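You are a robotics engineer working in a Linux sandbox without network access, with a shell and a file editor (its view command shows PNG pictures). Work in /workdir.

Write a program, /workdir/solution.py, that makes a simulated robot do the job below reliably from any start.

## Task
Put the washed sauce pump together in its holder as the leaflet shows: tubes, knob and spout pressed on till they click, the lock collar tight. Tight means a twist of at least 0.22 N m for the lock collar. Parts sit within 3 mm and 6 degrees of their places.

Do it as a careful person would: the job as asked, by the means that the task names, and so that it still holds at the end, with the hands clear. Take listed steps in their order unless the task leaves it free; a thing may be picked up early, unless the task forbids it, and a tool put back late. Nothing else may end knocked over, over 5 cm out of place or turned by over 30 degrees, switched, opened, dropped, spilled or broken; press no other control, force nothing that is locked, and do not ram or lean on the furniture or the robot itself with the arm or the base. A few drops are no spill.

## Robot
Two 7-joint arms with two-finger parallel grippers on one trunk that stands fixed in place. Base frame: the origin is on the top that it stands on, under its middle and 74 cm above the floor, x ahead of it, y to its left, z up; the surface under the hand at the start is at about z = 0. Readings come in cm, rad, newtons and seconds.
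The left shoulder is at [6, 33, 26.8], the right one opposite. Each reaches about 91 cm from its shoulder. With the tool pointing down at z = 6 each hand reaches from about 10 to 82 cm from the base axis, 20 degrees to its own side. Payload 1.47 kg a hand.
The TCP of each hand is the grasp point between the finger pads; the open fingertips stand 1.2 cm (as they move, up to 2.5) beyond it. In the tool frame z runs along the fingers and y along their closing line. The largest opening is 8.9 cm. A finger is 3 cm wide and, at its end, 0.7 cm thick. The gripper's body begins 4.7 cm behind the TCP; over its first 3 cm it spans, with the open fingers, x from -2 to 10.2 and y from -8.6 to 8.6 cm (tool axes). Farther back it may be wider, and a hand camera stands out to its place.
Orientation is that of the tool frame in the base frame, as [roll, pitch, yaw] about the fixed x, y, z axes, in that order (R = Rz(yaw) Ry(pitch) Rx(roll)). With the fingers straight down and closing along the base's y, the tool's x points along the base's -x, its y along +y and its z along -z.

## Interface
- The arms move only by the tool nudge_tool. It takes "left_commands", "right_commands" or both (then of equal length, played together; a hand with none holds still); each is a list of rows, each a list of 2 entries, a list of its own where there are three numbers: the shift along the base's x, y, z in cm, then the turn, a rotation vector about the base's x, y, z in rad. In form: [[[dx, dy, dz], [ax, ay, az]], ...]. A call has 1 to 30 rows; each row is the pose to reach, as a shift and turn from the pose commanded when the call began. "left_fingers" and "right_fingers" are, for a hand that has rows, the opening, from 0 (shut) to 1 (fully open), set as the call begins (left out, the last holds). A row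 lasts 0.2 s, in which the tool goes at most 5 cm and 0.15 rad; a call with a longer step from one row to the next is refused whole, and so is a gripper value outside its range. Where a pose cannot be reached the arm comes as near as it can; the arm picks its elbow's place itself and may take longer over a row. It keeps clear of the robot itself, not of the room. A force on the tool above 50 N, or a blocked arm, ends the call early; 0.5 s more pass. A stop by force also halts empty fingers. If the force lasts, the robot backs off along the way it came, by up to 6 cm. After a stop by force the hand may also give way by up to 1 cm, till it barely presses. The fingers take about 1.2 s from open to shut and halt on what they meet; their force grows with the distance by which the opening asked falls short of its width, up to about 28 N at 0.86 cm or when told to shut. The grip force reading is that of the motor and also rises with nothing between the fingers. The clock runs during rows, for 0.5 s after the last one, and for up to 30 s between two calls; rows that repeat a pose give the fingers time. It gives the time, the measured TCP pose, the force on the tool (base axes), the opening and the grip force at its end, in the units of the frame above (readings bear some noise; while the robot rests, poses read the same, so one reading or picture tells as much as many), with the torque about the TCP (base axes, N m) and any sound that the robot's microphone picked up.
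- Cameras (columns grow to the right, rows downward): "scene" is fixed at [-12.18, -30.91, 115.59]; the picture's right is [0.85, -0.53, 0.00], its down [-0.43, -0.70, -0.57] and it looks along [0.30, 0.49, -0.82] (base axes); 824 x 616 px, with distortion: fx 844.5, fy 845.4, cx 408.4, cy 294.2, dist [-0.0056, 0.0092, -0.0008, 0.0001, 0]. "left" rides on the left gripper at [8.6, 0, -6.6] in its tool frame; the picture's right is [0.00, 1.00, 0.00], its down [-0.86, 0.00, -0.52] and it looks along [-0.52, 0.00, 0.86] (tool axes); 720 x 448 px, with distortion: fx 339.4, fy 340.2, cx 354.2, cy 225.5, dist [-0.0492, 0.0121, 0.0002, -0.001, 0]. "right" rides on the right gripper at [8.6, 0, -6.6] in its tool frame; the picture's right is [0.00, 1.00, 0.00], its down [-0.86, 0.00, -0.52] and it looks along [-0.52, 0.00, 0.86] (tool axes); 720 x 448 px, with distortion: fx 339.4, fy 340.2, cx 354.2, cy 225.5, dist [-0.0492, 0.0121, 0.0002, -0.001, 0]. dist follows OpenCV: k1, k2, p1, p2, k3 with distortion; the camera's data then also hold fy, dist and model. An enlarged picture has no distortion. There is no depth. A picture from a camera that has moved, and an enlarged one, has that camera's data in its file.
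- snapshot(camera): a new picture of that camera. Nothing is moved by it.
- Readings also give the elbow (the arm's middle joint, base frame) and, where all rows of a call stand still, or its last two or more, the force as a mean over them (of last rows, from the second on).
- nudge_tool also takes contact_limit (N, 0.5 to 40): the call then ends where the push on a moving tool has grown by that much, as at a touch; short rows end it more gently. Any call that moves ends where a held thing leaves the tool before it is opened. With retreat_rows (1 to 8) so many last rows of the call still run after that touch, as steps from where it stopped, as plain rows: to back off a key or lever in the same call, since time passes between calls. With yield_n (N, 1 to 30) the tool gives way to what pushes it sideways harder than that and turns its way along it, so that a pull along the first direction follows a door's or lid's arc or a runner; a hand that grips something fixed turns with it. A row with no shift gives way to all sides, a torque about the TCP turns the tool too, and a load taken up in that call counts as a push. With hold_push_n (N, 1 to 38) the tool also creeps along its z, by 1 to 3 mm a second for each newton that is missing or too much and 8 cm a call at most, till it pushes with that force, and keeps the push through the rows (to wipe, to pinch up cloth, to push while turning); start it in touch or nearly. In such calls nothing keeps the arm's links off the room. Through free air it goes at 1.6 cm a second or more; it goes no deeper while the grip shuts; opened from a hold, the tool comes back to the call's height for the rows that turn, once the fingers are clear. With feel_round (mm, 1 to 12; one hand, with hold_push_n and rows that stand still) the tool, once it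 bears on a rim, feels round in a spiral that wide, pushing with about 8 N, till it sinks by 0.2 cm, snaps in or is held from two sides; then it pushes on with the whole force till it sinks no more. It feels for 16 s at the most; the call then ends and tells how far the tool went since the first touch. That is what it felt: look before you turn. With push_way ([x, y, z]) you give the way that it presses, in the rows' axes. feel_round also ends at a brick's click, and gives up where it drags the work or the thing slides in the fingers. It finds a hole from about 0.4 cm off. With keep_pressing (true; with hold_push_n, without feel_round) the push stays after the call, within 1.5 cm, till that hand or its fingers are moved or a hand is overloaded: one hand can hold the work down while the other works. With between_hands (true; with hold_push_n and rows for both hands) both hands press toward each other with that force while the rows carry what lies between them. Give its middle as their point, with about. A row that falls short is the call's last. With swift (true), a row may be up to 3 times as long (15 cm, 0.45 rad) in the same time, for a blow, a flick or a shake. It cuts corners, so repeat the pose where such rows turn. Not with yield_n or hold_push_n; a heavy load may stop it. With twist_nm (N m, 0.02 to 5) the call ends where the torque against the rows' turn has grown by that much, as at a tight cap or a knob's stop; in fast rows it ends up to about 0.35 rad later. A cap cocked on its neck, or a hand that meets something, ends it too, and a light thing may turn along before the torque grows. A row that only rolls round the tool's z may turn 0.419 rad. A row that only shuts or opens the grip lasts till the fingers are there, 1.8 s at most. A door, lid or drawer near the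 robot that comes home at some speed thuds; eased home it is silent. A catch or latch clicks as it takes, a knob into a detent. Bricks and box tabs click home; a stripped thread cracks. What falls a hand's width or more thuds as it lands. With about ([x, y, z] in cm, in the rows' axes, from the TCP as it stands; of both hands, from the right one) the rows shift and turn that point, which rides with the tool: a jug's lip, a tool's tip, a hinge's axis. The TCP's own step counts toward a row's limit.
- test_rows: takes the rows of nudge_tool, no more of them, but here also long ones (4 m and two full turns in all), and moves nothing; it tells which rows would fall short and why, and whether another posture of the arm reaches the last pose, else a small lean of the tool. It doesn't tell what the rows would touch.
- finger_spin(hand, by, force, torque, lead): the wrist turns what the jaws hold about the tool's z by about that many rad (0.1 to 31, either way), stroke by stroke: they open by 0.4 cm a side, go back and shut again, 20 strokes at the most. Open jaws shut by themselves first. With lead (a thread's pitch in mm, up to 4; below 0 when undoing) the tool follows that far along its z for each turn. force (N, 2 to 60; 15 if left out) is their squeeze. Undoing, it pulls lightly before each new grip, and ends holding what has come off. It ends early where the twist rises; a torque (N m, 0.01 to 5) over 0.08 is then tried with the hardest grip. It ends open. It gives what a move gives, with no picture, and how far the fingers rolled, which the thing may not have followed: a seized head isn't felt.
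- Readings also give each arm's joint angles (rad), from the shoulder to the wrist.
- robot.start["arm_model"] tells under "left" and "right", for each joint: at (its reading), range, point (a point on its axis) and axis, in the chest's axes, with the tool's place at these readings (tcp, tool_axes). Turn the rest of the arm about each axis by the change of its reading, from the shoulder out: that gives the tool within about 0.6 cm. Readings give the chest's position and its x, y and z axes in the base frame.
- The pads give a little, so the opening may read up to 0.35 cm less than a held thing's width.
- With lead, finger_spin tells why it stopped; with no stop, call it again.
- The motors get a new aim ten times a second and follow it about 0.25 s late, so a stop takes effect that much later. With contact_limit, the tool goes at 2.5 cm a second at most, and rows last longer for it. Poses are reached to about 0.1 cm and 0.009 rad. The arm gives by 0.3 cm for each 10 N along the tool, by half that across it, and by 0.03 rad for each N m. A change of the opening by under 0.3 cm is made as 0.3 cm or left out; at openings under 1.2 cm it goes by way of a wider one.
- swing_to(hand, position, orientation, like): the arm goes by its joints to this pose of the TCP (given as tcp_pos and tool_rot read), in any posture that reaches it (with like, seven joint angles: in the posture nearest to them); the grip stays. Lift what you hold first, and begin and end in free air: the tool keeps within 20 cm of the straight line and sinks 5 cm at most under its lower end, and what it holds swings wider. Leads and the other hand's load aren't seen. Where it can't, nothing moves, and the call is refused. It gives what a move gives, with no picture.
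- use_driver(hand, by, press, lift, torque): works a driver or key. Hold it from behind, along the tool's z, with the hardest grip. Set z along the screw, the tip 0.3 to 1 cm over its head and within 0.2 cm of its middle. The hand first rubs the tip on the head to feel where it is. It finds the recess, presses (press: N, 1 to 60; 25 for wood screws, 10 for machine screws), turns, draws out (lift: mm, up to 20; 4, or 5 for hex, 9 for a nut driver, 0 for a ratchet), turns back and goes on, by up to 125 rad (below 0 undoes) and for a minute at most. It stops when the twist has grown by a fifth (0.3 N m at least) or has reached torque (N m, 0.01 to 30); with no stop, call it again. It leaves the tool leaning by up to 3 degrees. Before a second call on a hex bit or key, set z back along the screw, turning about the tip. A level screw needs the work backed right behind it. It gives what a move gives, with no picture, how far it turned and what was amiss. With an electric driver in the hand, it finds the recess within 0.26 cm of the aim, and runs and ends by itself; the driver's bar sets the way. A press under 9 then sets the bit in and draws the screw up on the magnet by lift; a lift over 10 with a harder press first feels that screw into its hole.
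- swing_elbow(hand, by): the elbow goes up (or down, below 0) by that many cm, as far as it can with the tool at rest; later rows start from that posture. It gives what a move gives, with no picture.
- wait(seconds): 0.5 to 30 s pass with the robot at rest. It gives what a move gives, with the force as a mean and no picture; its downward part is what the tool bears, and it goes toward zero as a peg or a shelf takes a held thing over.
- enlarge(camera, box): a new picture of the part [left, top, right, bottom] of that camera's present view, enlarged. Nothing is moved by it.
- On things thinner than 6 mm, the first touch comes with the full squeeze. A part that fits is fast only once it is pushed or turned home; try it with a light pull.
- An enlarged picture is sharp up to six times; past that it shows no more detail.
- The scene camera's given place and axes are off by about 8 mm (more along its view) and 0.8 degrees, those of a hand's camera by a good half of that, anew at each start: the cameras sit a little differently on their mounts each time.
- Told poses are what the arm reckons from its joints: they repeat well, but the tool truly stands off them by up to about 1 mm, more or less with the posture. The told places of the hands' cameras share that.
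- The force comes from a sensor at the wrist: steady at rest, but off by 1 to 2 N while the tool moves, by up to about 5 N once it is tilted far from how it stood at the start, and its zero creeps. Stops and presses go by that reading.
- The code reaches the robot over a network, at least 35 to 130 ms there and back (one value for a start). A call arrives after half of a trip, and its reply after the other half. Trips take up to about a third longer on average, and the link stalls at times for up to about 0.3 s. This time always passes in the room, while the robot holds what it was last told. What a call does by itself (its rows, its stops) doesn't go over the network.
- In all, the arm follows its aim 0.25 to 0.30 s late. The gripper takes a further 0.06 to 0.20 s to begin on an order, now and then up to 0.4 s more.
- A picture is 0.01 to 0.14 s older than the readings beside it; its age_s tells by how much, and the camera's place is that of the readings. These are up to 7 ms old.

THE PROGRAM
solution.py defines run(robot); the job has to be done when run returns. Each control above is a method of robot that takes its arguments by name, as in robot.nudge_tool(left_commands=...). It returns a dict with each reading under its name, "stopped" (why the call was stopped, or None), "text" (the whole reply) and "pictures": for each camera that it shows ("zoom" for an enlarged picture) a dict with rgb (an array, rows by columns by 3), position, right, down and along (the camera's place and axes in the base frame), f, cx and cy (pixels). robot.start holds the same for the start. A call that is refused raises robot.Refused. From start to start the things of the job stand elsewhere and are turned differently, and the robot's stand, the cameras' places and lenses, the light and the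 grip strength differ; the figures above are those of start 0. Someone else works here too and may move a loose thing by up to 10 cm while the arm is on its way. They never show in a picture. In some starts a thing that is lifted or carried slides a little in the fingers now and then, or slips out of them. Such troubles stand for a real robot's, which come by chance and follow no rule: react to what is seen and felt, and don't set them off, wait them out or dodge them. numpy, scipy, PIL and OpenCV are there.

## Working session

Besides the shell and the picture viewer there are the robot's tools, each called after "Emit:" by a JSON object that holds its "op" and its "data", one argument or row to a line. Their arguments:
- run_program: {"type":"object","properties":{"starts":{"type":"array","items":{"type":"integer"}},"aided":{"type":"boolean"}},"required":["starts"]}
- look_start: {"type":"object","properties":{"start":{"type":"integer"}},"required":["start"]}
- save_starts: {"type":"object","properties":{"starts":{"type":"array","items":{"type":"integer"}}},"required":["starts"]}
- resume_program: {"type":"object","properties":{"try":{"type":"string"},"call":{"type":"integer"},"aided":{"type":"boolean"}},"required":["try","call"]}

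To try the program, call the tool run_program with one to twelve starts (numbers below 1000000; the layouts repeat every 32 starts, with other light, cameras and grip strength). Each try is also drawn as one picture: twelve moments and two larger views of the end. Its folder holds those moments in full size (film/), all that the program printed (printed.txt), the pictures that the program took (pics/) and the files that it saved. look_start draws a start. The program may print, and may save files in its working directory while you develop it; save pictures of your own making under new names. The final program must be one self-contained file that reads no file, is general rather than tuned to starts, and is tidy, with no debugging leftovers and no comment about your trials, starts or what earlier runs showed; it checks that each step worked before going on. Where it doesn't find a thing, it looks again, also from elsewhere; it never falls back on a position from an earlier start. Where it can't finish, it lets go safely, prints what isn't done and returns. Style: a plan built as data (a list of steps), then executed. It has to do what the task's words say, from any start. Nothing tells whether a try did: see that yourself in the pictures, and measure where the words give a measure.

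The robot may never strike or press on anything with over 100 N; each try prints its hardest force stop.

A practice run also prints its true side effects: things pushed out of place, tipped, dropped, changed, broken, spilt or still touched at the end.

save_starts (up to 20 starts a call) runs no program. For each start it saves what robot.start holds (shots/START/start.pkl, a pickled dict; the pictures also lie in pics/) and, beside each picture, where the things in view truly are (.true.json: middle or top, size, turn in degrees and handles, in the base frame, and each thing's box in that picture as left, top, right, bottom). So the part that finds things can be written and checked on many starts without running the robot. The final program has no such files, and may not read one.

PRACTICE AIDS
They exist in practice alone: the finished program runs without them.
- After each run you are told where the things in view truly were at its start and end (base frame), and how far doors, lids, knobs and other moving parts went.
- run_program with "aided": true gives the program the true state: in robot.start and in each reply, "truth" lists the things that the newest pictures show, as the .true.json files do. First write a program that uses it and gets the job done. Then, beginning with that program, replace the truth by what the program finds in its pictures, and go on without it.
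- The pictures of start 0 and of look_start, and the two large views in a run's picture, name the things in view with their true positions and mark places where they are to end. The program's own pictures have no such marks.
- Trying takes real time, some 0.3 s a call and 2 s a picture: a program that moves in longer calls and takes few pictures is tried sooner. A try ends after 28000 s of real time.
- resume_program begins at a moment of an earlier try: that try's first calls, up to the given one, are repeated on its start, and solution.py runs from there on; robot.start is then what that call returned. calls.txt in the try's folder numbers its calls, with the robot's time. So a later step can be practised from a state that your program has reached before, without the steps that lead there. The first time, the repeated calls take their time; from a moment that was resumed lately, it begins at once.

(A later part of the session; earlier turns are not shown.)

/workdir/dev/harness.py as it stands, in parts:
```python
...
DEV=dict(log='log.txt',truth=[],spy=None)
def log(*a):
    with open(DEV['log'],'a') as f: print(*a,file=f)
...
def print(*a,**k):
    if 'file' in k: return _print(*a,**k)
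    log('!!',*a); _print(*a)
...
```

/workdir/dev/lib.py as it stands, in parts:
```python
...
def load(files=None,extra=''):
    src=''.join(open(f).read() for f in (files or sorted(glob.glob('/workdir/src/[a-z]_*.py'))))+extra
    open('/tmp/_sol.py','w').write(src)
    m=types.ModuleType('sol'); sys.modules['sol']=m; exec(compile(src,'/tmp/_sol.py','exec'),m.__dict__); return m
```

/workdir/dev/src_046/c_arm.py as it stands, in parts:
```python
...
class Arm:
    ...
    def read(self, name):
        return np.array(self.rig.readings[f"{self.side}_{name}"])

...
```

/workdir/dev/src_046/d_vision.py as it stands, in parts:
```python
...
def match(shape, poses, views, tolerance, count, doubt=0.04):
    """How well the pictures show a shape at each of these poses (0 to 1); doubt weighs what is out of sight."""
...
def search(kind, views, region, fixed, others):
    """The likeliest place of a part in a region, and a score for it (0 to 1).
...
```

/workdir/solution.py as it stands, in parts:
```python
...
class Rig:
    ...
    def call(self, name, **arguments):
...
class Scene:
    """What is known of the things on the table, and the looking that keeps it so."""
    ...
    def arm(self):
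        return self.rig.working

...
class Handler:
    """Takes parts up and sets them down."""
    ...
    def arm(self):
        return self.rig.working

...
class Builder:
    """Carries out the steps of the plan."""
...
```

View /workdir/runs/046_start231/film.png

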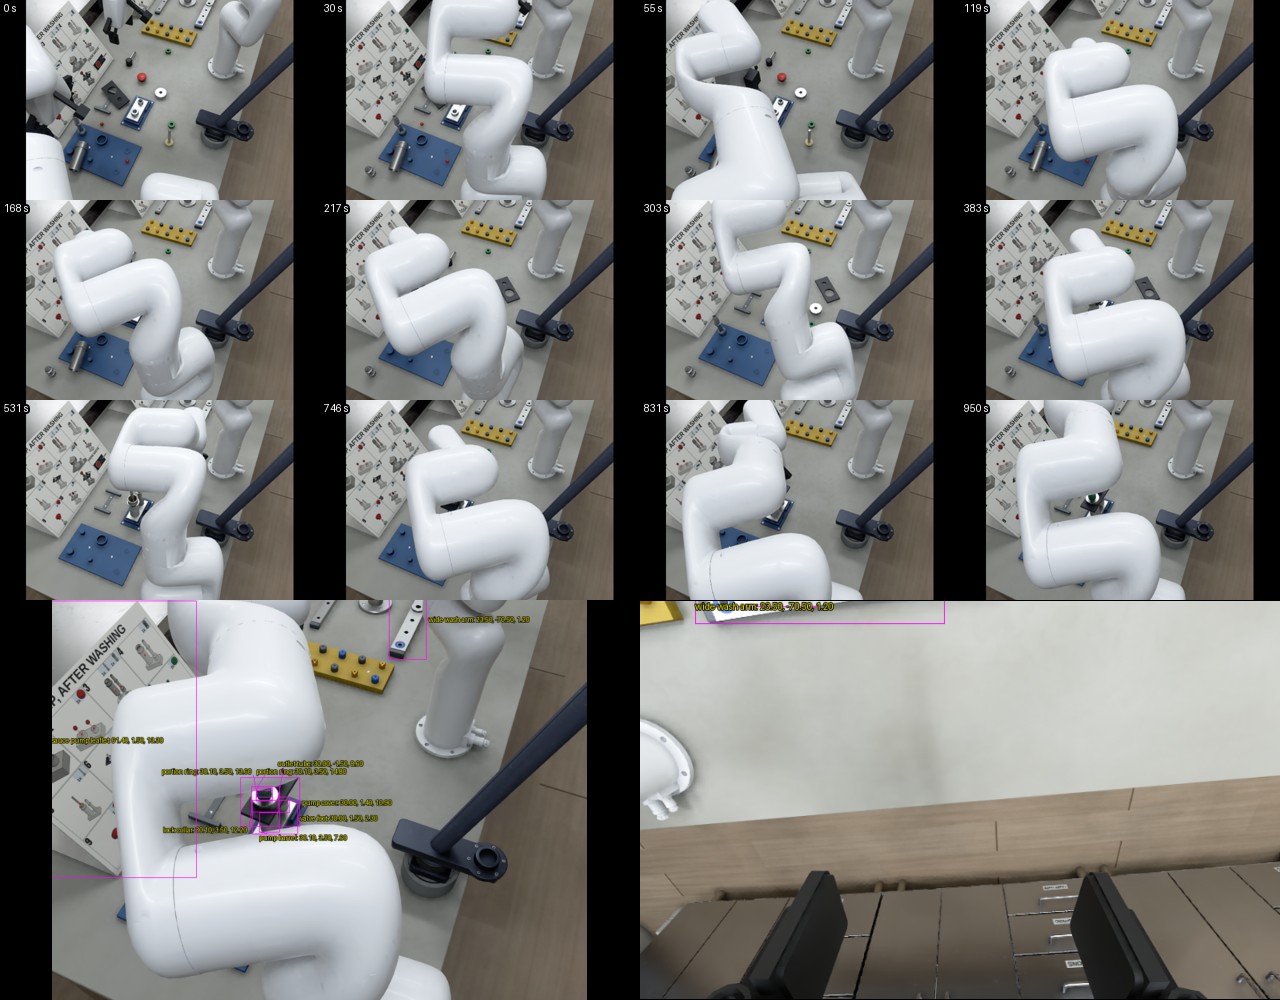

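View /workdir/runs/046_start225/film.png

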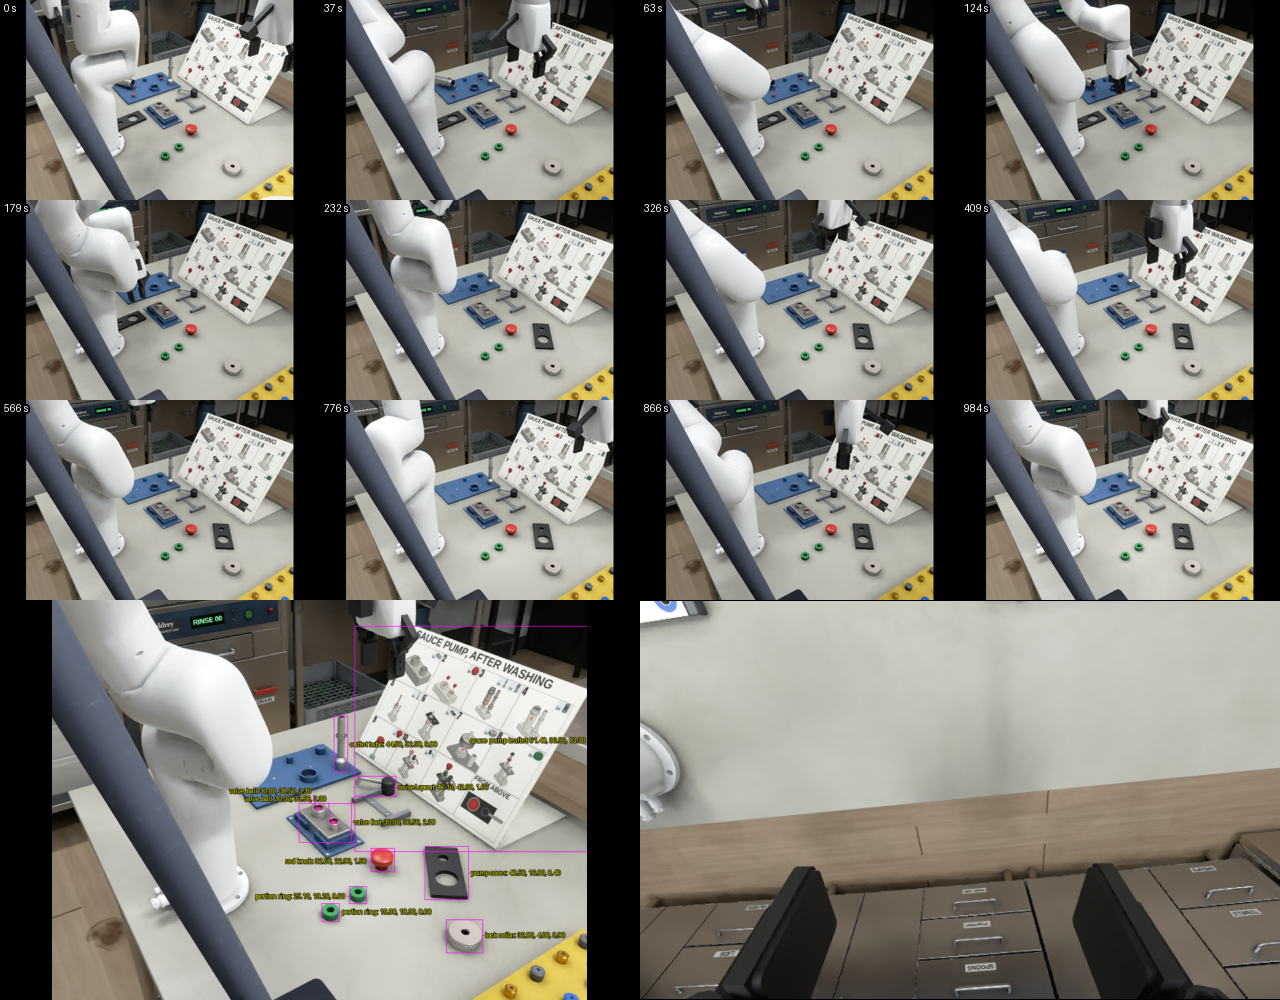

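```bash
cd /workdir; ls runs/046_start231/pics | tail -8; ls runs/046_start231/film; ls runs/046_start225/pics | grep png | tr '\n' ' '; sed -n '100,200p' runs/046_start225/calls.txt | tr '\n' ';'
```

```text
629_zoom.json
629_zoom.png
635_zoom.json
635_zoom.png
663_zoom.json
663_zoom.png
665_zoom.json
665_zoom.png
00_0s.png
01_30s.png
02_55s.png
03_119s.png
04_168s.png
05_217s.png
06_303s.png
07_383s.png
08_531s.png
09_746s.png
10_831s.png
11_950s.png
000_left.png 000_right.png 000_scene.png 001_scene.png 002_left.png 003_right.png 015_left.png 020_left.png 024_left.png 031_left.png 035_left.png 040_left.png 045_left.png 049_left.png 054_left.png 059_left.png 064_left.png 069_left.png 075_zoom.png 081_zoom.png 089_zoom.png 099_zoom.png 106_zoom.png 112_zoom.png 118_zoom.png 128_zoom.png 135_zoom.png 145_zoom.png 151_zoom.png 158_zoom.png 173_left.png 177_left.png 182_left.png 188_left.png 192_left.png 196_left.png 201_left.png 205_left.png 209_left.png 217_left.png 221_left.png 225_left.png 230_left.png 234_left.png 238_left.png 242_left.png 248_left.png 252_left.png 256_left.png 261_left.png 265_left.png 269_left.png 273_left.png 277_left.png 282_left.png 286_left.png 290_left.png 298_left.png 302_left.png 306_left.png 310_left.png 314_left.png 319_left.png 323_left.png 327_left.png 331_left.png 336_left.png 340_left.png 344_left.png 348_left.png 354_left.png 358_left.png 362_left.png 366_left.png 370_left.png 375_left.png 382_left.png 386_left.png 390_left.png 395_left.png 399_left.png 406_left.png 410_left.png 414_left.png 419_left.png 423_left.png 427_left.png 431_left.png 435_left.png 439_left.png 448_zoom.png 454_left.png 458_left.png 462_left.png 468_left.png 472_left.png 476_left.png 480_left.png 484_left.png 488_left.png 496_left.png 500_left.png 504_left.png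 509_zoom.png 516_left.png 520_left.png 524_left.png 529_left.png 533_left.png 537_left.png 542_left.png 546_left.png 550_left.png 557_left.png 561_left.png 565_left.png 570_zoom.png 582_left.png 586_left.png 590_left.png 595_left.png 600_left.png 604_left.png 608_left.png 612_left.png 616_left.png 623_left.png 627_left.png 631_left.png 636_left.png 640_left.png 644_left.png 648_left.png 653_left.png 657_left.png 661_left.png 665_left.png 669_left.png 674_left.png 678_left.png 682_left.png 690_zoom.png 699_left.png 703_left.png 708_left.png 713_left.png 717_left.png 721_left.png 725_left.png 729_left.png 733_left.png 740_left.png 745_left.png 749_left.png 754_zoom.png 100 161.1 s nudge_tool;101 162.6 s nudge_tool;102 163.9 s nudge_tool;103 165.1 s nudge_tool;104 166.2 s nudge_tool;105 167.5 s nudge_tool;106 168.3 s nudge_tool;107 169.5 s wait;108 169.6 s enlarge;109 171.6 s nudge_tool;110 172.7 s nudge_tool;111 172.8 s test_rows;112 179.5 s nudge_tool;113 180.6 s wait;114 180.7 s enlarge;115 183.2 s nudge_tool;116 185.3 s nudge_tool;117 186.8 s nudge_tool;118 187.8 s nudge_tool;119 188.3 s test_rows;120 195.0 s nudge_tool;121 195.9 s nudge_tool;122 197.0 s wait;123 197.1 s enlarge;124 198.8 s nudge_tool;125 200.9 s nudge_tool;126 202.2 s nudge_tool;127 203.5 s nudge_tool;128 204.6 s wait;129 204.8 s enlarge;130 207.3 s nudge_tool;131 208.6 s nudge_tool;132 208.8 s test_rows;133 213.9 s nudge_tool;134 215.0 s wait;135 215.1 s enlarge;136 217.7 s nudge_tool;137 219.8 s nudge_tool;138 221.2 s nudge_tool;139 222.3 s nudge_tool;140 222.8 s test_rows;141 227.0 s nudge_tool;142 227.8 s nudge_tool;143 229.7 s nudge_tool;144 231.6 s nudge_tool;145 231.8 s test_rows;146 237.2 s nudge_tool;147 238.4 s wait;148 238.5 s snapshot;149 238.7 s test_rows;150 241.2 s nudge_tool;151 242.3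 s wait;152 242.5 s snapshot;153 242.7 s test_rows;154 245.2 s nudge_tool;155 246.3 s wait;156 246.4 s snapshot;157 246.7 s test_rows;158 253.3 s nudge_tool;159 257.8 s nudge_tool;160 258.9 s wait;161 259.1 s snapshot;162 259.3 s test_rows;163 261.6 s nudge_tool;164 262.7 s wait;165 262.8 s snapshot;166 263.1 s test_rows;167 266.7 s nudge_tool;168 267.9 s wait;169 268.0 s snapshot;170 268.2 s test_rows;171 271.9 s nudge_tool;172 273.0 s wait;173 273.1 s snapshot;174 273.4 s test_rows;175 275.7 s nudge_tool;176 276.8 s wait;177 276.9 s snapshot;178 277.1 s test_rows;179 280.2 s nudge_tool;180 281.3 s wait;181 281.5 s snapshot;182 281.7 s test_rows;183 283.0 s nudge_tool;184 285.4 s swing_to;185 285.5 s test_rows;186 286.8 s nudge_tool;187 287.9 s wait;188 288.0 s snapshot;189 288.3 s test_rows;190 290.9 s nudge_tool;191 292.0 s wait;192 292.1 s snapshot;193 292.4 s test_rows;194 296.1 s nudge_tool;195 297.2 s wait;196 297.3 s snapshot;197 302.1 s test_rows;198 305.9 s nudge_tool;199 307.0 s wait;200 307.2 s snapshot;
```

```bash
cd /workdir; python - <<'EOF'
import cv2,numpy as np
ims=[cv2.resize(cv2.imread(p),(640,400)) for p in ['runs/046_start231/pics/629_zoom.png','runs/046_start231/pics/665_zoom.png','runs/046_start225/pics/158_zoom.png','runs/046_start225/pics/173_left.png']]
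cv2.imwrite('/tmp/m.png',np.vstack([np.hstack(ims[:2]),np.hstack(ims[2:])]))
EOF
ls runs/046_start231/pics | grep png | tail -9; cat dev/drops.py | head -40; cat dev/slips.py | head -50
```

```text
579_zoom.png
585_zoom.png
590_zoom.png
619_zoom.png
624_zoom.png
629_zoom.png
635_zoom.png
663_zoom.png
665_zoom.png
"""drops.py A B [kind]: a part falls somewhere near the holder; can the planner make it handy?"""
__m=__name__; __name__="x"; exec(open("/workdir/dev/topdown.py").read()); __name__=__m
import os
COM={'spout':(1.0,0,1.8),'plunger':(0,0,3.8),'knob':(0,0,1.9),'tube':(0,0,5.4),'collar':(0,0,0.95)}
def settle(kind,xy,relief,rng):
    sh=SHAPES[kind]; com=np.array(COM.get(kind,sh.middle),float); pts=scatter(sh.skin(0.3),160)-com
    T=pose((*xy,0),Rotation.random(random_state=rng.integers(1<<30)).as_matrix()); h=-relief.gap(apply(T,pts),0.1); still=0
    for it in range(400):
        s=0.25 if still<3 else 0.08
        tw=rng.normal(size=(60,6))*s*np.r_[0.6,0.6,0,[1.5/sh.reach]*3]*rng.uniform(0.1,1,(60,1))
        C=pose(T[:3,3]+tw[:,:3],rotation(tw[:,3:])@T[:3,:3]); H=-relief.gap(apply(C,pts),0.1)
        cost=H+0.05*np.linalg.norm(tw[:,:2],axis=1); k=cost.argmin()
        if cost[k]<h-1e-3: T,h,still=C[k],H[k],0
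        else:
            still+=1
            if still>8: break
    return shifted(T,h*UP)@pose(-com)
def dropped(seed,only=None):
    rng=np.random.default_rng(seed); B=scene_for(128+seed%32); sc=B.scene; names=list(SEATS)
    name=only or names[rng.integers(12)]; k=names.index(name) if rng.random()<0.6 else min(2,names.index(name))
    for n in names[:k]: sc.parts[n]=Thing(kind_of(n),sc.seat(n)); sc.built.add(n)
    if k>2:
        for n in names[k:]:
            if not is_upright(sc.parts[n]): del sc.parts[n]
    sc.parts.pop(name,None)
    relief=Relief(sc.things()+sc.bases())
    while True:
        xy=sc.station.T[:2,3]+rng.normal((0,4),(7,11))
        T=settle(kind_of(name),xy,relief,rng); p=Thing(kind_of(name),T)
        if p.points(0.3)[:,2].min()<2.6 and p.middle[0]>3 and np.abs(local(sc.station.T,p.middle))[1]<35: break
    if name=='cover' and lean(T)>1.6: p.T=T@turned(pose(),[np.pi,0,0],p.shape.middle)
    sc.parts[name]=p; return B,name
def cached(seed,only=None):
    f=f'/workdir/dev/found/drop{seed}{only or ""}.pkl'
    if not os.path.exists(f):
        B,name=dropped(seed,only); pickle.dump((name,B.scene.built,{n:(p.kind,p.T) for n,p in B.scene.parts.items()}),open(f,'wb'))
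    name,built,parts=pickle.load(open(f,'rb')); B=scene_for(128+seed%32); B.scene.built=built; B.scene.parts={n:Thing(*p) for n,p in parts.items()}; return B,name
def recover(B,name):
    sc,H=B.scene,B.handler; out=[]
    def take(name,fitting):
"""where slipped parts ended: python dev/slips.py START..."""
import sys,re; sys.path.insert(0,'/workdir/dev')
from rec import *
np.set_printoptions(precision=1,suppress=True)
for s in sys.argv[1:]:
    R=list(stream(rdir(s)+'/replies.pkl')); L=open(rdir(s)+'/log.txt').read().splitlines(); n=0
    for l in L:
        m=re.match(r'(\d+) ',l)
        if m: n=int(m.group(1)); last=l
        m=re.search(r'the (\w+) left the fingers',l)
        if m:
            kind=m.group(1); p=R[n][1]['left_tcp_pos']; 
            prev=next(R[k][1] for k in range(n-1,0,-1) if isinstance(R[k][1],dict) and 'left_tcp_pos' in R[k][1])
            seen={}
            for k in range(n+1,min(n+75,len(R))):
                T=R[k][1].get('truth') if isinstance(R[k][1],dict) else None
                for t in T or []:
                    if kind in t['name']: seen.setdefault(tuple(np.round(t['centre']).astype(int).tolist()),(k,t['tilt']))
            print(s,n,kind,'from',np.array(prev['left_tcp_pos']),'slip at',np.array(p),f"dt {R[n][1]['t']-prev['t']:.1f}",'->',list(seen.items())[:4])
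```

View /tmp/m.png

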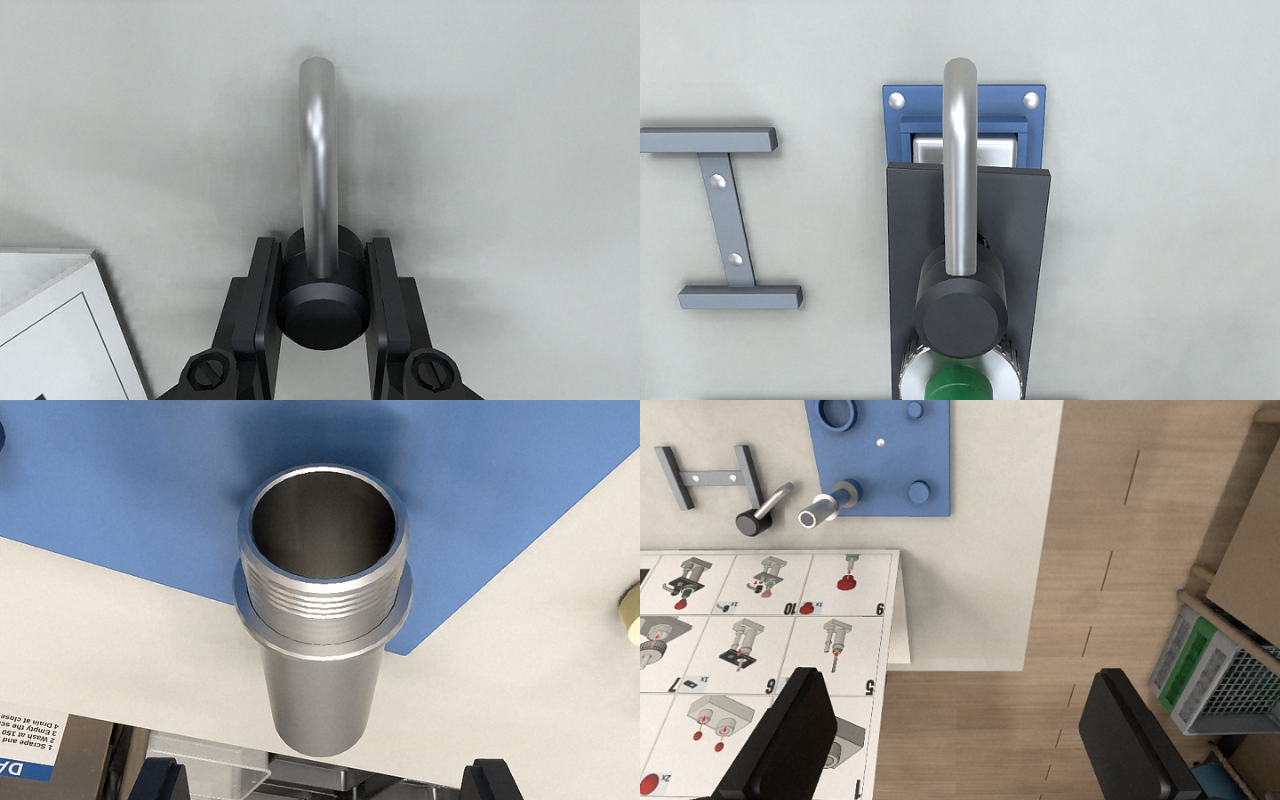

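```bash
cd /workdir; python - <<'EOF'
import cv2,numpy as np
ims=[cv2.resize(cv2.imread('runs/046_start231/'+p),(640,400)) for p in ['pics/590_zoom.png','pics/619_zoom.png','pics/635_zoom.png','film/11_950s.png']]
cv2.imwrite('/tmp/m.png',np.vstack([np.hstack(ims[:2]),np.hstack(ims[2:])]))
EOF
python - <<'EOF'
import json
for n in ('151_zoom','158_zoom'):
    j=json.load(open(f'/workdir/runs/046_start225/pics/{n}.json')); print({k:j[k] for k in ('position','along','down')})
EOF
python dev/slips.py 211 212 213 214 215 216 217 221 192 193 194 195 196 197 198 199 200 201 202 203 204 205 206 207 208 209 210 229 2>&1 | cut -c1-200
```

```text
{'position': [47.11, 4.7, 12.33], 'along': [-0.6372, 0.4821, -0.6014], 'down': [-0.4776, 0.3655, 0.799]}
{'position': [32.82, 50.3, 11.93], 'along': [-0.3732, 0.7648, -0.5251], 'down': [-0.2256, 0.4742, 0.851]}
211 230 tube from [44.6 17.5 13.8] slip at [37.   6.1 24.1] dt 3.3 -> [((46, 8, 2), (231, 88)), ((46, 8, 4), (290, 88)), ((42, 33, 11), (292, 95)), ((41, 36, 3), (293, 95))]
211 639 spout from [ 41.3 -16.3   5.9] slip at [ 36.9 -12.2  15.4] dt 2.8 -> [((39, -4, 2), (640, 180)), ((39, -3, 2), (708, 179)), ((39, -3, 4), (709, 179)), ((19, -11, 3), (711, 174))]
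213 215 barrel from [33.9 41.4 13. ] slip at [34.  40.8 17.9] dt 1.5 -> [((29, 40, 2), (216, 87)), ((29, 40, 4), (279, 87)), ((38, 41, 3), (281, 87)), ((38, 41, 2), (285, 87))]
213 423 plunger from [33.  26.4 13. ] slip at [32.8 24.8 15.7] dt 1.2 -> [((33, 26, 6), (424, 0)), ((33, 26, 8), (490, 0)), ((25, 8, 20), (492, 0)), ((25, 8, 19), (496, 0))]
214 203 ring from [33.3  6.4  5.4] slip at [30.9 -6.1  8.4] dt 3.2 -> [((10, -14, 2), (204, 180)), ((30, -4, 1), (204, 0)), ((42, 6, 1), (204, 0)), ((30, -4, 3), (269, 0))]
215 67 barrel from [36.3 38.8  3.7] slip at [36.2 38.8  6.2] dt 1.5 -> [((36, 40, 2), (68, 87)), ((36, 40, 5), (139, 87)), ((36, 40, 32), (141, 60))]
215 594 ring from [42.1  3.8  5.2] slip at [42.2  7.7 11.3] dt 2.4 -> [((30, 34, 6), (595, 0)), ((40, 5, 1), (595, 0)), ((30, 34, 14), (595, 0)), ((40, 5, 3), (668, 0))]
216 126 barrel from [42.3  2.9  6.1] slip at [41.1  0.9 11.2] dt 2.3 -> [((43, 6, 3), (127, 90)), ((43, 6, 5), (187, 90)), ((23, -14, 7), (189, 0)), ((23, -14, 6), (192, 2))]
216 213 spring from [31.9 35.4  6.8] slip at [33.5 35.5  6.8] dt 1.8 -> [((31, 36, 2), (214, 0))]
216 282 spout from [15.4 -8.5  5.8] slip at [16.1 -3.9 11.1] dt 6.2 -> [((18, -4, 2), (283, 180)), ((18, -4, 4), (346, 178)), ((39, 13, 18), (348, 131)), ((45, 35, 17), (349, 89))]
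217 289 tube from [44.4 17.4 13.8] slip at [37.2  6.4 24.1] dt 4.3 -> [((39, 17, 2), (290, 86)), ((39, 17, 4), (352, 85)), ((44, 34, 8), (354, 18)), ((43, 36, 9), (355, 1))]
221 212 barrel from [14.3 61.3 13. ] slip at [27.8 48.  15.6] dt 3.4 -> [((25, 52, 6), (213, 0))]
193 182 ring from [19.1 18.4  5.6] slip at [22.2 10.5  5.1] dt 3.5 -> [((11, 60, 2), (183, 0)), ((25, 19, 1), (183, 0)), ((21, 13, 1), (183, 0))]
193 277 barrel from [18.5 71.5 13. ] slip at [28.8 57.7 14.9] dt 3.4 -> [((24, 69, 2), (278, 87)), ((24, 69, 4), (341, 87)), ((15, 68, 6), (343, 0)), ((15, 68, 5), (347, 0))]
196 593 ring from [44.  45.6  5.3] slip at [40.2 43.3 14.2] dt 2.4 -> [((41, 43, 1), (594, 180)), ((30, 38, 14), (594, 0)), ((41, 43, 3), (656, 180)), ((42, 23, 2), (658, 180))]
199 406 cover from [ 15.8 -18.1   2.4] slip at [ 15.8 -18.1   4.9] dt 1.6 -> [((14, -17, 0), (407, 0)), ((14, -17, 3), (477, 0)), ((30, 6, 21), (479, 0))]
200 81 ring from [ 9.3 80.8 34.7] slip at [ 9.3 80.8 34.7] dt 2.9 -> []
202 140 barrel from [21.6  3.7  5.8] slip at [17.   2.6  9.6] dt 7.2 -> [((20, 4, 2), (141, 87)), ((20, 4, 4), (213, 87))]
202 354 plunger from [38.3 -0.5 12.2] slip at [38.3 -0.5 12.6] dt 0.8 -> [((38, -1, 5), (355, 0)), ((38, -1, 8), (425, 1)), ((30, 4, 21), (427, 0))]
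202 589 ring from [ 42.9 -23.1   5.2] slip at [34.5 -4.3 21.1] dt 3.9 -> [((30, 4, 6), (590, 0)), ((35, -6, 1), (590, 0)), ((30, 4, 14), (590, 0)), ((35, -6, 3), (649, 0))]
206 683 spout from [36.   7.2  5.9] slip at [33.2 19.1 18. ] dt 3.3 -> [((47, 19, 2), (684, 179)), ((47, 19, 1), (753, 176)), ((47, 19, 4), (754, 176)), ((30, 8, 3), (756, 91))]
```

View /tmp/m.png

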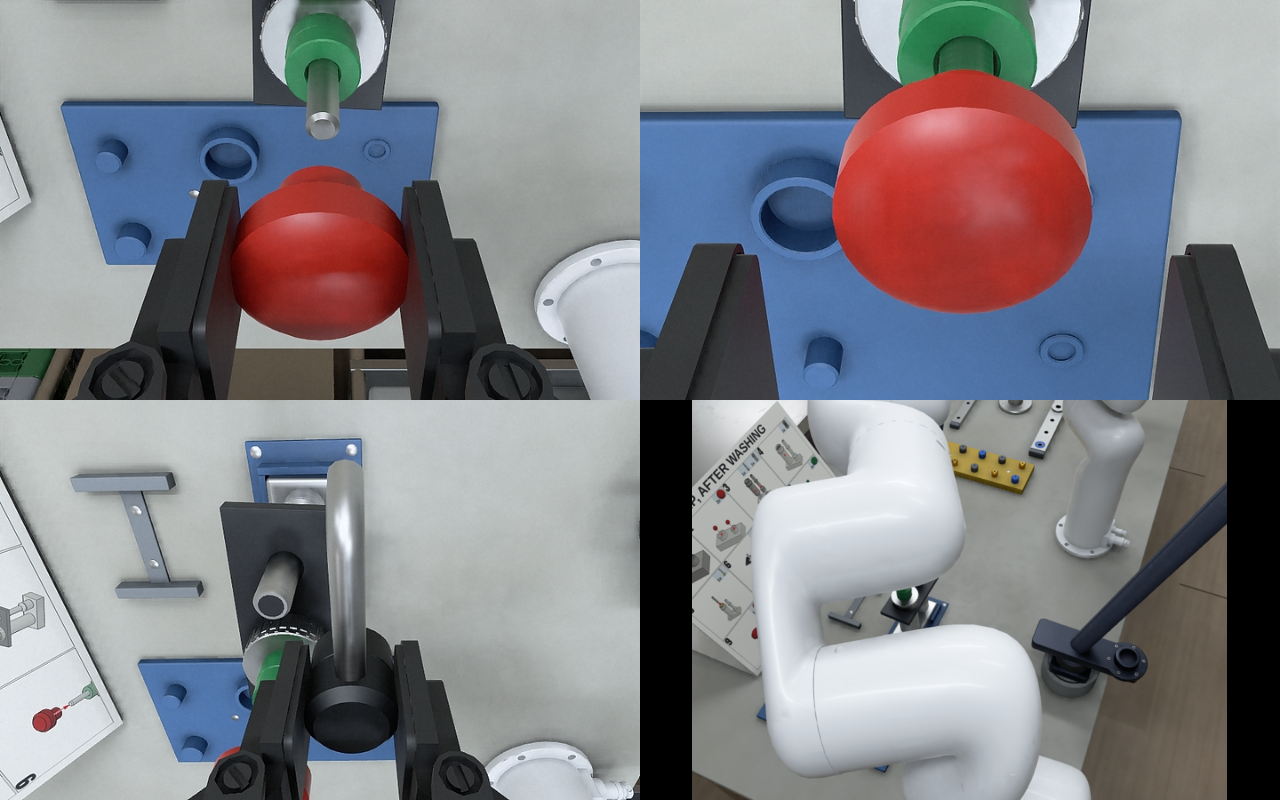

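```bash
cd /workdir; cp solution.py dev/final_046.py; cat > dev/x8.py <<'EOF'

_co=Builder.carry_out
def _capped(s,step):
    if DEV['spy'].n>146: raise SystemExit
    return _co(s,step)
Builder.carry_out=_capped
_tour=Scene.tour
_run2=run
def run(robot):
    try: _run2(robot)
    except SystemExit: pass
_eh=Handler.empty_hand
def _empty(s):
    if s.arm.load_gone:
        for _ in range(6):
            r=s.rig.call('snapshot',camera='scene'); log('  WHERE',r.get('t'),[(t['centre'],t['tilt']) for t in r['truth'] if 'barrel' in t['name']])
    return _eh(s)
Handler.empty_hand=_empty
EOF
cat src/[a-z]_*.py dev/harness.py dev/x8.py > solution.py; python -m py_compile solution.py
```

```text
(no output)
```

Emit:
{"op": "run_program", "data": {
  "starts": [225],
  "aided": true
}}

```text
start 225: the program ran to its end; ended at 238 s after 150 calls; force stops 0; side effects: none; picture: runs/047_start225/film.png
truly, at the start (base frame, cm): valve ball middle [26.5, 51.8, 1.7], turned -127.0 degrees; valve ball middle [43.0, 57.6, 1.5], turned -3.0 degrees; return spring middle [10.7, 60.1, 2.3], turned 20.0 degrees; plunger middle [16.2, 57.9, 5.0], turned -7.0 degrees; pump cover middle [17.8, 39.8, 0.4], turned -178.0 degrees; portion ring middle [25.1, 19.2, 0.6], turned 45.0 degrees; portion ring middle [19.3, 18.3, 0.6], turned -164.0 degrees; pump barrel middle [27.0, 62.1, 2.8], turned 116.0 degrees; outlet tube middle [44.5, 52.5, 6.8], turned -90.0 degrees; lock collar middle [32.8, 4.0, 0.9], turned 71.0 degrees; red knob middle [32.6, 22.9, 1.5], turned 160.0 degrees; swivel spout middle [46.1, 42.6, 1.6], turned 127.0 degrees; brass rinse nozzle middle [40.0, -6.5, 1.8], turned -90.0 degrees; grey wash jet middle [35.0, -6.5, 1.8], turned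 -90.0 degrees; grey wash jet middle [45.0, -6.5, 1.8], turned -90.0 degrees; brass rinse nozzle middle [30.0, -6.5, 1.8], turned -90.0 degrees
truly, at the end (base frame, cm): valve ball middle [29.9, 33.5, 3.3], turned 160.0 degrees; valve ball middle [30.0, 38.5, 3.3], turned 178.0 degrees; return spring middle [10.7, 60.1, 2.3], turned 20.0 degrees; plunger middle [16.2, 57.9, 5.0], turned -7.0 degrees; pump cover middle [41.5, 17.2, 0.4], turned 58.0 degrees; portion ring middle [25.1, 19.2, 0.6], turned 45.0 degrees; portion ring middle [19.3, 18.3, 0.6], turned -164.0 degrees; pump barrel middle [16.9, 69.4, 5.0], turned -165.0 degrees; outlet tube middle [44.5, 52.5, 6.8], turned -90.0 degrees; lock collar middle [32.8, 4.0, 0.9], turned 71.0 degrees; red knob middle [32.6, 22.9, 1.5], turned 160.0 degrees; swivel spout middle [46.1, 42.6, 1.6], turned 127.0 degrees; valve foot middle [30.0, 36.5, 2.3], turned -90.0 degrees
```

```bash
cd /workdir; cp dev/final_046.py solution.py; grep -A32 "== lay_ready barrel" runs/047_start225/log.txt | cut -c1-200 | head -50; cat dev/carry.py
```

```text
== lay_ready barrel call 129 cpu 34
130 t208 nul 2  p 40.09 12.2 14.56 r 3.14 0.384 -0.567 F -0.3 0.2 -0.2 M -0.04 -0.03 0.02 w 3.71  
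131 t209 nul 1 fingers=0.63 p 40.11 12.19 14.56 r 3.14 0.386 -0.567 F -0.2 0.1 0.1 M -0.04 -0.03 0.02 w 5.63  
133 t214 nul 22  p 28.07 60.13 10.0 r 3.135 0.428 -1.122 F 0.1 0.2 0.2 M -0.07 0.01 0.02 w 5.63  
  APPROACH barrel False w 3.6 open 5.6 tilt 25
135 enlarge camera=left box=[157, 56, 559, 306]
  fit barrel q 0.83 moved [-0.1   0.07 -0.02] [ 0.5  0.3 -0. ] at [26.95 62.18  2.74] lean 85.2 err [-0.05  0.08 -0.06] tilt 85
  fit barrel q 0.62 moved [-0.02  0.01  0.  ] [-0.  -0.   0.2] at [26.93 62.18  2.85] lean 87.0 err [-0.07  0.08  0.05] tilt 85
  shown barrel 0.73 sight 0.62 views 1
136 t218 nul 2 limit=4 p 27.3 61.66 6.35 r 3.129 0.432 -1.122 F -0.2 0.1 0.1 M -0.05 -0.02 0.0 w 5.63  
137 t219 nul 1  p 27.22 61.71 6.36 r 3.131 0.432 -1.122 F -0.1 0.2 0.0 M -0.05 0.0 0.0 w 5.63  
138 t221 nul 7 limit=4 p 27.26 61.71 3.82 r 3.129 0.434 -1.122 F -0.2 0.3 0.1 M -0.08 -0.02 0.01 w 5.63  
139 t222 nul 1 fingers=0.29 p 27.33 61.66 3.86 r 3.137 0.438 -1.12 F -0.2 -0.7 0.4 M -0.1 0.03 0.02 w 3.6  
140 t223 nul 2  p 27.33 61.62 6.39 r 3.138 0.438 -1.12 F 0.0 0.4 -1.4 M -0.09 0.01 0.02 w 3.6  
142 t229 nul 21  p 15.94 69.12 8.65 r -3.138 -1.047 0.263 F 0.1 0.2 -1.0 M -0.03 0.04 -0.04 w 3.6  
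144 enlarge camera=left box=[111, 138, 608, 447]
  fit barrel q 0.85 moved [-0.02 -0.05 -0.02] [-0.  -0.   0.1] at [16.94 69.37  7.92] lean 0.3 err [ 0.04 -0.03 -0.18] tilt 0
145 t232 nul 2 limit=4 p 15.97 69.13 6.9 r -3.138 -1.045 0.262 F 0.1 0.2 -1.0 M -0.03 0.05 -0.03 w 3.6  
146 t234 nul 10 limit=2.5 p 15.97 69.17 5.54 r -3.138 -1.045 0.263 F 0.2 0.3 0.3 M -0.01 -0.01 -0.04 w 3.6 row 9: touch 
147 t235 nul 1 fingers=0.58 p 15.97 69.17 5.54 r -3.138 -1.048 0.262 F 0.2 0.3 0.3 M -0.04 0.05 -0.05 w 5.21  
148 t237 nul 3  p 12.66 68.15 10.07 r -3.135 -1.044 0.26 F 0.2 0.4 0.3 M -0.03 0.03 -0.06 w 5.21  
150 enlarge camera=left box=[189, 156, 521, 362]
  fit barrel q 0.84 moved [ 0.02  0.09 -0.15] [ 0.2 -0.1  0. ] at [16.91 69.48  4.8 ] lean 0.3 err [ 0.01  0.08 -0.2 ] tilt 0
  fit barrel q 0.70 moved [0.01 0.   0.  ] [ 0.1 -0.2 -0. ] at [16.87 69.46  4.96] lean 0.5 err [-0.03  0.06 -0.04] tilt 0
  fit barrel q 0.67 moved [-0.03 -0.01  0.  ] [ 0. -0. -0.] at [16.84 69.45  4.95] lean 0.0 err [-0.06  0.05 -0.05] tilt 0
  shown barrel 0.58 sight 0.45 views 1
"""how high and how long parts are carried: python dev/carry.py DIR..."""
import sys,re
for d in sys.argv[1:]:
    L=open(d+'/log.txt').read().splitlines(); held=False; step=''; out=[]; sw=0; n=0; slips=0
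    for l in L:
        if l.startswith('=='): step=l.split(' call')[0][3:]
        if 'APPROACH' in l and 'None' not in l: kind=l.split()[1]; fit=l.split()[2]; w=float(l.split()[4]); n+=1; held=(kind,fit,w)
        m=re.match(r'\d+ t\d+ swl.* w ([\d.]+)',l)
        if m and held and abs(float(m.group(1))-held[2])<0.3: out.append(held[0]+('*' if held[1]=='True' else ''))
        if 'left the fingers' in l: slips+=1
    print(d[-12:],'carries',n,'slips',slips,'swings with load',out)
```

```bash
cd /workdir; cat dev/plantest.py; sed -n 1,40p dev/topdown.py; cat > dev/places.py <<'EOF'
"""set-down places in the station frame: python dev/places.py DIR..."""
import sys,re,numpy as np
for d in sys.argv[1:]:
    L=open(d+'/log.txt').read().splitlines(); out=[]; foot=None; z=0
    for l in L:
        m=re.search(r'CALIB True \d+ \[(.*?)\]',l)
        if m: foot=np.array(m.group(1).split(),float)[:2]
        if 'APPROACH' in l and 'None' not in l: kind=l.split()[1]; start=None
        m=re.match(r'\d+ t\d+ .* p (\S+) (\S+) (\S+) r ',l)
        if m:
            p=np.array(m.groups(),float)
            if 'limit=4' in l and foot is not None and start is None: start=p[:2]-foot
            if 'limit=2.5' in l: q=p[:2]-foot; out.append(f'{kind} ({start[0]:.0f},{start[1]:.0f})->({q[0]:.0f},{q[1]:.0f})')
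    print(d[-3:],foot.round(),'; '.join(out))
EOF
python dev/places.py runs/039* runs/044* runs/045*
```

```text
exec(open('/workdir/dev/vis.py').read())
def scene_for(s):
    d=rundir(s); R=FakeRobot(d); B=Builder(R); sc=B.scene
    f=pickle.load(open(f'/workdir/dev/found/{s}.pkl','rb'))
    if 'readings' not in f:
        f['readings']={k:v for k,v in pics(d)[-1]['readings'].items() if k!='pictures'}; pickle.dump(f,open(f'/workdir/dev/found/{s}.pkl','wb'))
    B.rig.readings.update(f['readings']); B.arm.aim=B.arm.tool; B.rig.readings['right_joint angles']=PARKED
    sc.station,sc.foot=Thing('station',f['station']),Thing('foot',f['station']); sc.leaflets=[Thing('leaflet',f['leaflet'])]
    sc.parts={n:Thing(*p) for n,p in f['parts'].items()}
    return B
def simulate(B,label,verbose=True):
    sc,H=B.scene,B.handler; out=[]; t0=time.time(); st={}
    def take(name,fitting):
        part=sc.parts[name]
        for c,g in itertools.islice(H.grasps(part,False,sc.things(without=part)),40):
            rel=Relief(sc.things()); tool=part.T@g.T
            if B.arm.approaches(np.array([H.lookout(tool,g.opening,rel),shifted(tool,2.5*UP)]),rel)[0].max()==np.inf: continue
            pl=next(H.good_places(part,g),None)
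            if pl is not None:
                out.append(f"{name} {np.degrees(lean(part.T)):.0f}>{np.degrees(lean(pl)):.0f} c{c:.1f} g{(g.opening-g.width)/2:.1f} t{np.degrees(np.pi-lean(part.T@g.T)):.0f}/{np.degrees(np.pi-lean(pl@g.T)):.0f}"+(f' w{g.width}' if g.width!=FITTING[part.kind][0] else ''))
                part.T=pl; return True
        out.append(f'({name} none)'); return False
    H.take=take; H.set_down=lambda:None; H.locate=lambda n:None
    for step in PLAN[1:]:
        try:
            if step.action=='clear_foot': B.clear_foot(step); continue
            H.make_handy(step.part)
            if step.onto: sc.parts[step.part].T=sc.seat(step.part); sc.built.add(step.part)
            elif step.part==PLAN[[p.action for p in PLAN].index('press_on')-1].part: out.append('#')
        except (Trouble,KeyError) as e: out.append(f'**{e}**'); break
    bad='**' in ''.join(out)
    print(label,f'{time.time()-t0:.0f}s',' | '.join(out) if verbose or bad else len(out)-1,flush=True); return bad
if __name__=='__main__':
    for s in sys.argv[1:]: simulate(scene_for(int(s)),s)
__n=__name__; __name__='x'; exec(open('/workdir/dev/plantest.py').read()); __name__=__n
COL={'ball':(0,0,255),'barrel':(160,160,160),'tube':(200,200,120),'spring':(255,120,255),'plunger':(0,220,255),'cover':(30,30,30),'collar':(255,255,255),'ring':(0,200,0),'knob':(0,0,200),'spout':(90,40,0),'station':(200,120,60),'foot':(220,220,220),'leaflet':(150,190,190),'mast':(90,60,40),'neighbour':(0,160,160),'base':(240,240,240)}
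def topdown(sc,label='',extra=(),k=5,x0=-8,x1=66):
    y1=sc.station.T[1,3]+42; y0=y1-86
    im=np.full((int((x1-x0)*k),int((y1-y0)*k),3),110,np.uint8)
    P=[(t.points(0.14 if k>8 else 0.3),COL.get(t.kind,(255,0,255))) for t in [*sc.things(),*sc.bases(),*extra]]
    pts=np.concatenate([p for p,_ in P]); col=np.concatenate([np.tile(c,(len(p),1)) for p,c in P]); o=np.argsort(pts[:,2])
    pts,col=pts[o],col[o]; r=((x1-pts[:,0])*k).astype(int); c=((y1-pts[:,1])*k).astype(int); ok=(r>=0)&(c>=0)&(r<im.shape[0]-1)&(c<im.shape[1]-1)
    for dr,dc in((1,1),(1,0),(0,1),(0,0)): im[r[ok]+dr,c[ok]+dc]=col[ok]
    cv2.putText(im,str(label),(4,18),0,0.6,(0,255,255),2); return im
if __name__=='__main__':
    cv2.imwrite('/tmp/td.png',montage([topdown(scene_for(int(s)).scene,s) for s in sys.argv[1:]],4))
202 [30.  2.] cover (8,11)->(14,34); barrel (-10,3)->(-14,-9); spring (-6,19)->(-15,5); ring (5,-7)->(-16,-11)
203 [30.  1.] cover (-1,28)->(-15,-19); barrel (-13,23)->(2,-18); spout (18,-26)->(-12,-1); spout (-12,-2)->(-11,-14)
204 [30.  2.] cover (-17,7)->(-15,6); barrel (19,29)->(-15,-8); plunger (-10,18)->(-9,-20); plunger (-15,-21)->(-6,-20); ring (8,-35)->(8,-18); spout (-1,-17)->(0,-19)
205 [30.  2.] spring (4,-8)->(-9,-14); cover (23,32)->(-3,-23); barrel (-16,11)->(-14,7); ring (-5,8)->(-16,-11)
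206 [30. 32.] barrel (-0,16)->(-12,-26); plunger (-4,9)->(-18,33); plunger (-12,33)->(-18,30); ring (-11,-14)->(16,-30); knob (-13,13)->(3,-31); spout (15,-15)->(1,-26); spout (2,-24)->(4,-22)
207 [30. 32.] barrel (5,7)->(-1,-27); tube (14,16)->(14,-13); cover (18,11)->(-16,33); plunger (-2,9)->(10,34); plunger (15,34)->(15,35); spring (-13,-4)->(7,-30); collar (-6,-19)->(-1,-22); collar (-1,-22)->(-2,-21); collar (-2,-21)->(-3,-23); collar (-3,-23)->(-6,-25); collar (-6,-24)->(-3,-21); collar (-3,-21)->(-2,-20); collar (-2,-19)->(-1,-21); collar (-1,-21)->(-1,-22)
208 [30.  1.] cover (-1,12)->(-8,-20); barrel (2,32)->(-13,3); barrel (-12,4)->(-13,7); ring (-16,-7)->(-13,-4); spout (8,-0)->(12,-10)
209 [30.  2.] plunger (-6,-3)->(-9,-18); barrel (7,8)->(8,-15); cover (-13,2)->(-13,0); ring (-2,-12)->(-10,-9); knob (10,2)->(-2,-19); spout (-17,-6)->(4,33)
210 [30.  2.] cover (7,-1)->(-10,-17); barrel (-1,22)->(5,36); spring (-6,26)->(-12,-12); ring (-5,-11)->(6,-16); tube (14,16)->(5,35); spout (10,-11)->(11,-10); spout (11,-10)->(10,-11)
229 [30.  2.] cover (16,1)->(-8,-23); barrel (-14,21)->(-14,6); spring (7,7)->(2,37); ring (-16,-28)->(-12,-15)
211 [30.  2.] cover (13,-0)->(1,-19); barrel (2,35)->(11,37); ring (-13,11)->(-15,8); tube (11,9)->(6,34); tube (10,34)->(15,33); spout (9,-8)->(-14,-12); spout (-15,-12)->(-14,-20); spout (-11,-20)->(-8,-16)
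212 [30.  2.] plunger (7,-9)->(-6,-16); barrel (9,33)->(15,35); spring (9,11)->(-16,-9)
213 [25.  7.] cover (13,1)->(-6,-18); barrel (17,34)->(8,36); spring (1,20)->(13,-11); ring (-13,-2)->(8,-25); barrel (4,34)->(13,35); barrel (13,35)->(10,35)
214 [25.  7.] barrel (7,32)->(9,-25); spring (-9,15)->(-12,-22); collar (-20,13)->(12,35); ring (5,-11)->(1,-25); knob (-13,1)->(-16,3); spout (-16,-12)->(-12,-16)
215 [30. 32.] barrel (8,7)->(12,-19); cover (-9,24)->(-13,-21); collar (-11,9)->(-16,30); ring (-13,-7)->(-3,-20); ring (-1,10)->(12,-28); spout (3,-30)->(1,-28)
216 [30.  2.] barrel (12,4)->(-8,-16); spout (-13,-8)->(18,33); spout (17,31)->(-19,-15); tube (15,16)->(-7,-16)
217 [30.  2.] plunger (10,7)->(-16,-10); barrel (8,9)->(16,37); spout (-11,3)->(-13,6); tube (11,21)->(12,37)
218 [30.  2.] cover (9,7)->(-14,-19); barrel (-15,11)->(12,-15); barrel (11,-13)->(12,-10); ring (-7,6)->(-14,5); spout (3,-14)->(2,-20)
219 [30. 32.] barrel (-10,10)->(-14,-26); ring (-23,-20)->(17,-26); knob (-11,-15)->(9,-24)
221 [30. 32.] cover (5,-16)->(9,-26); barrel (-13,25)->(-15,30); knob (-20,-19)->(-14,-25); spout (-1,10)->(11,-13)
222 [30.  2.] barrel (-6,24)->(-5,-19); ring (8,2)->(9,35)
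223 [30.  1.] plunger (11,3)->(-6,-19); cover (12,-1)->(4,35); barrel (-0,22)->(16,35); ring (-19,-0)->(-13,0); knob (-7,7)->(-16,8); spout (-1,-11)->(2,-19)
```

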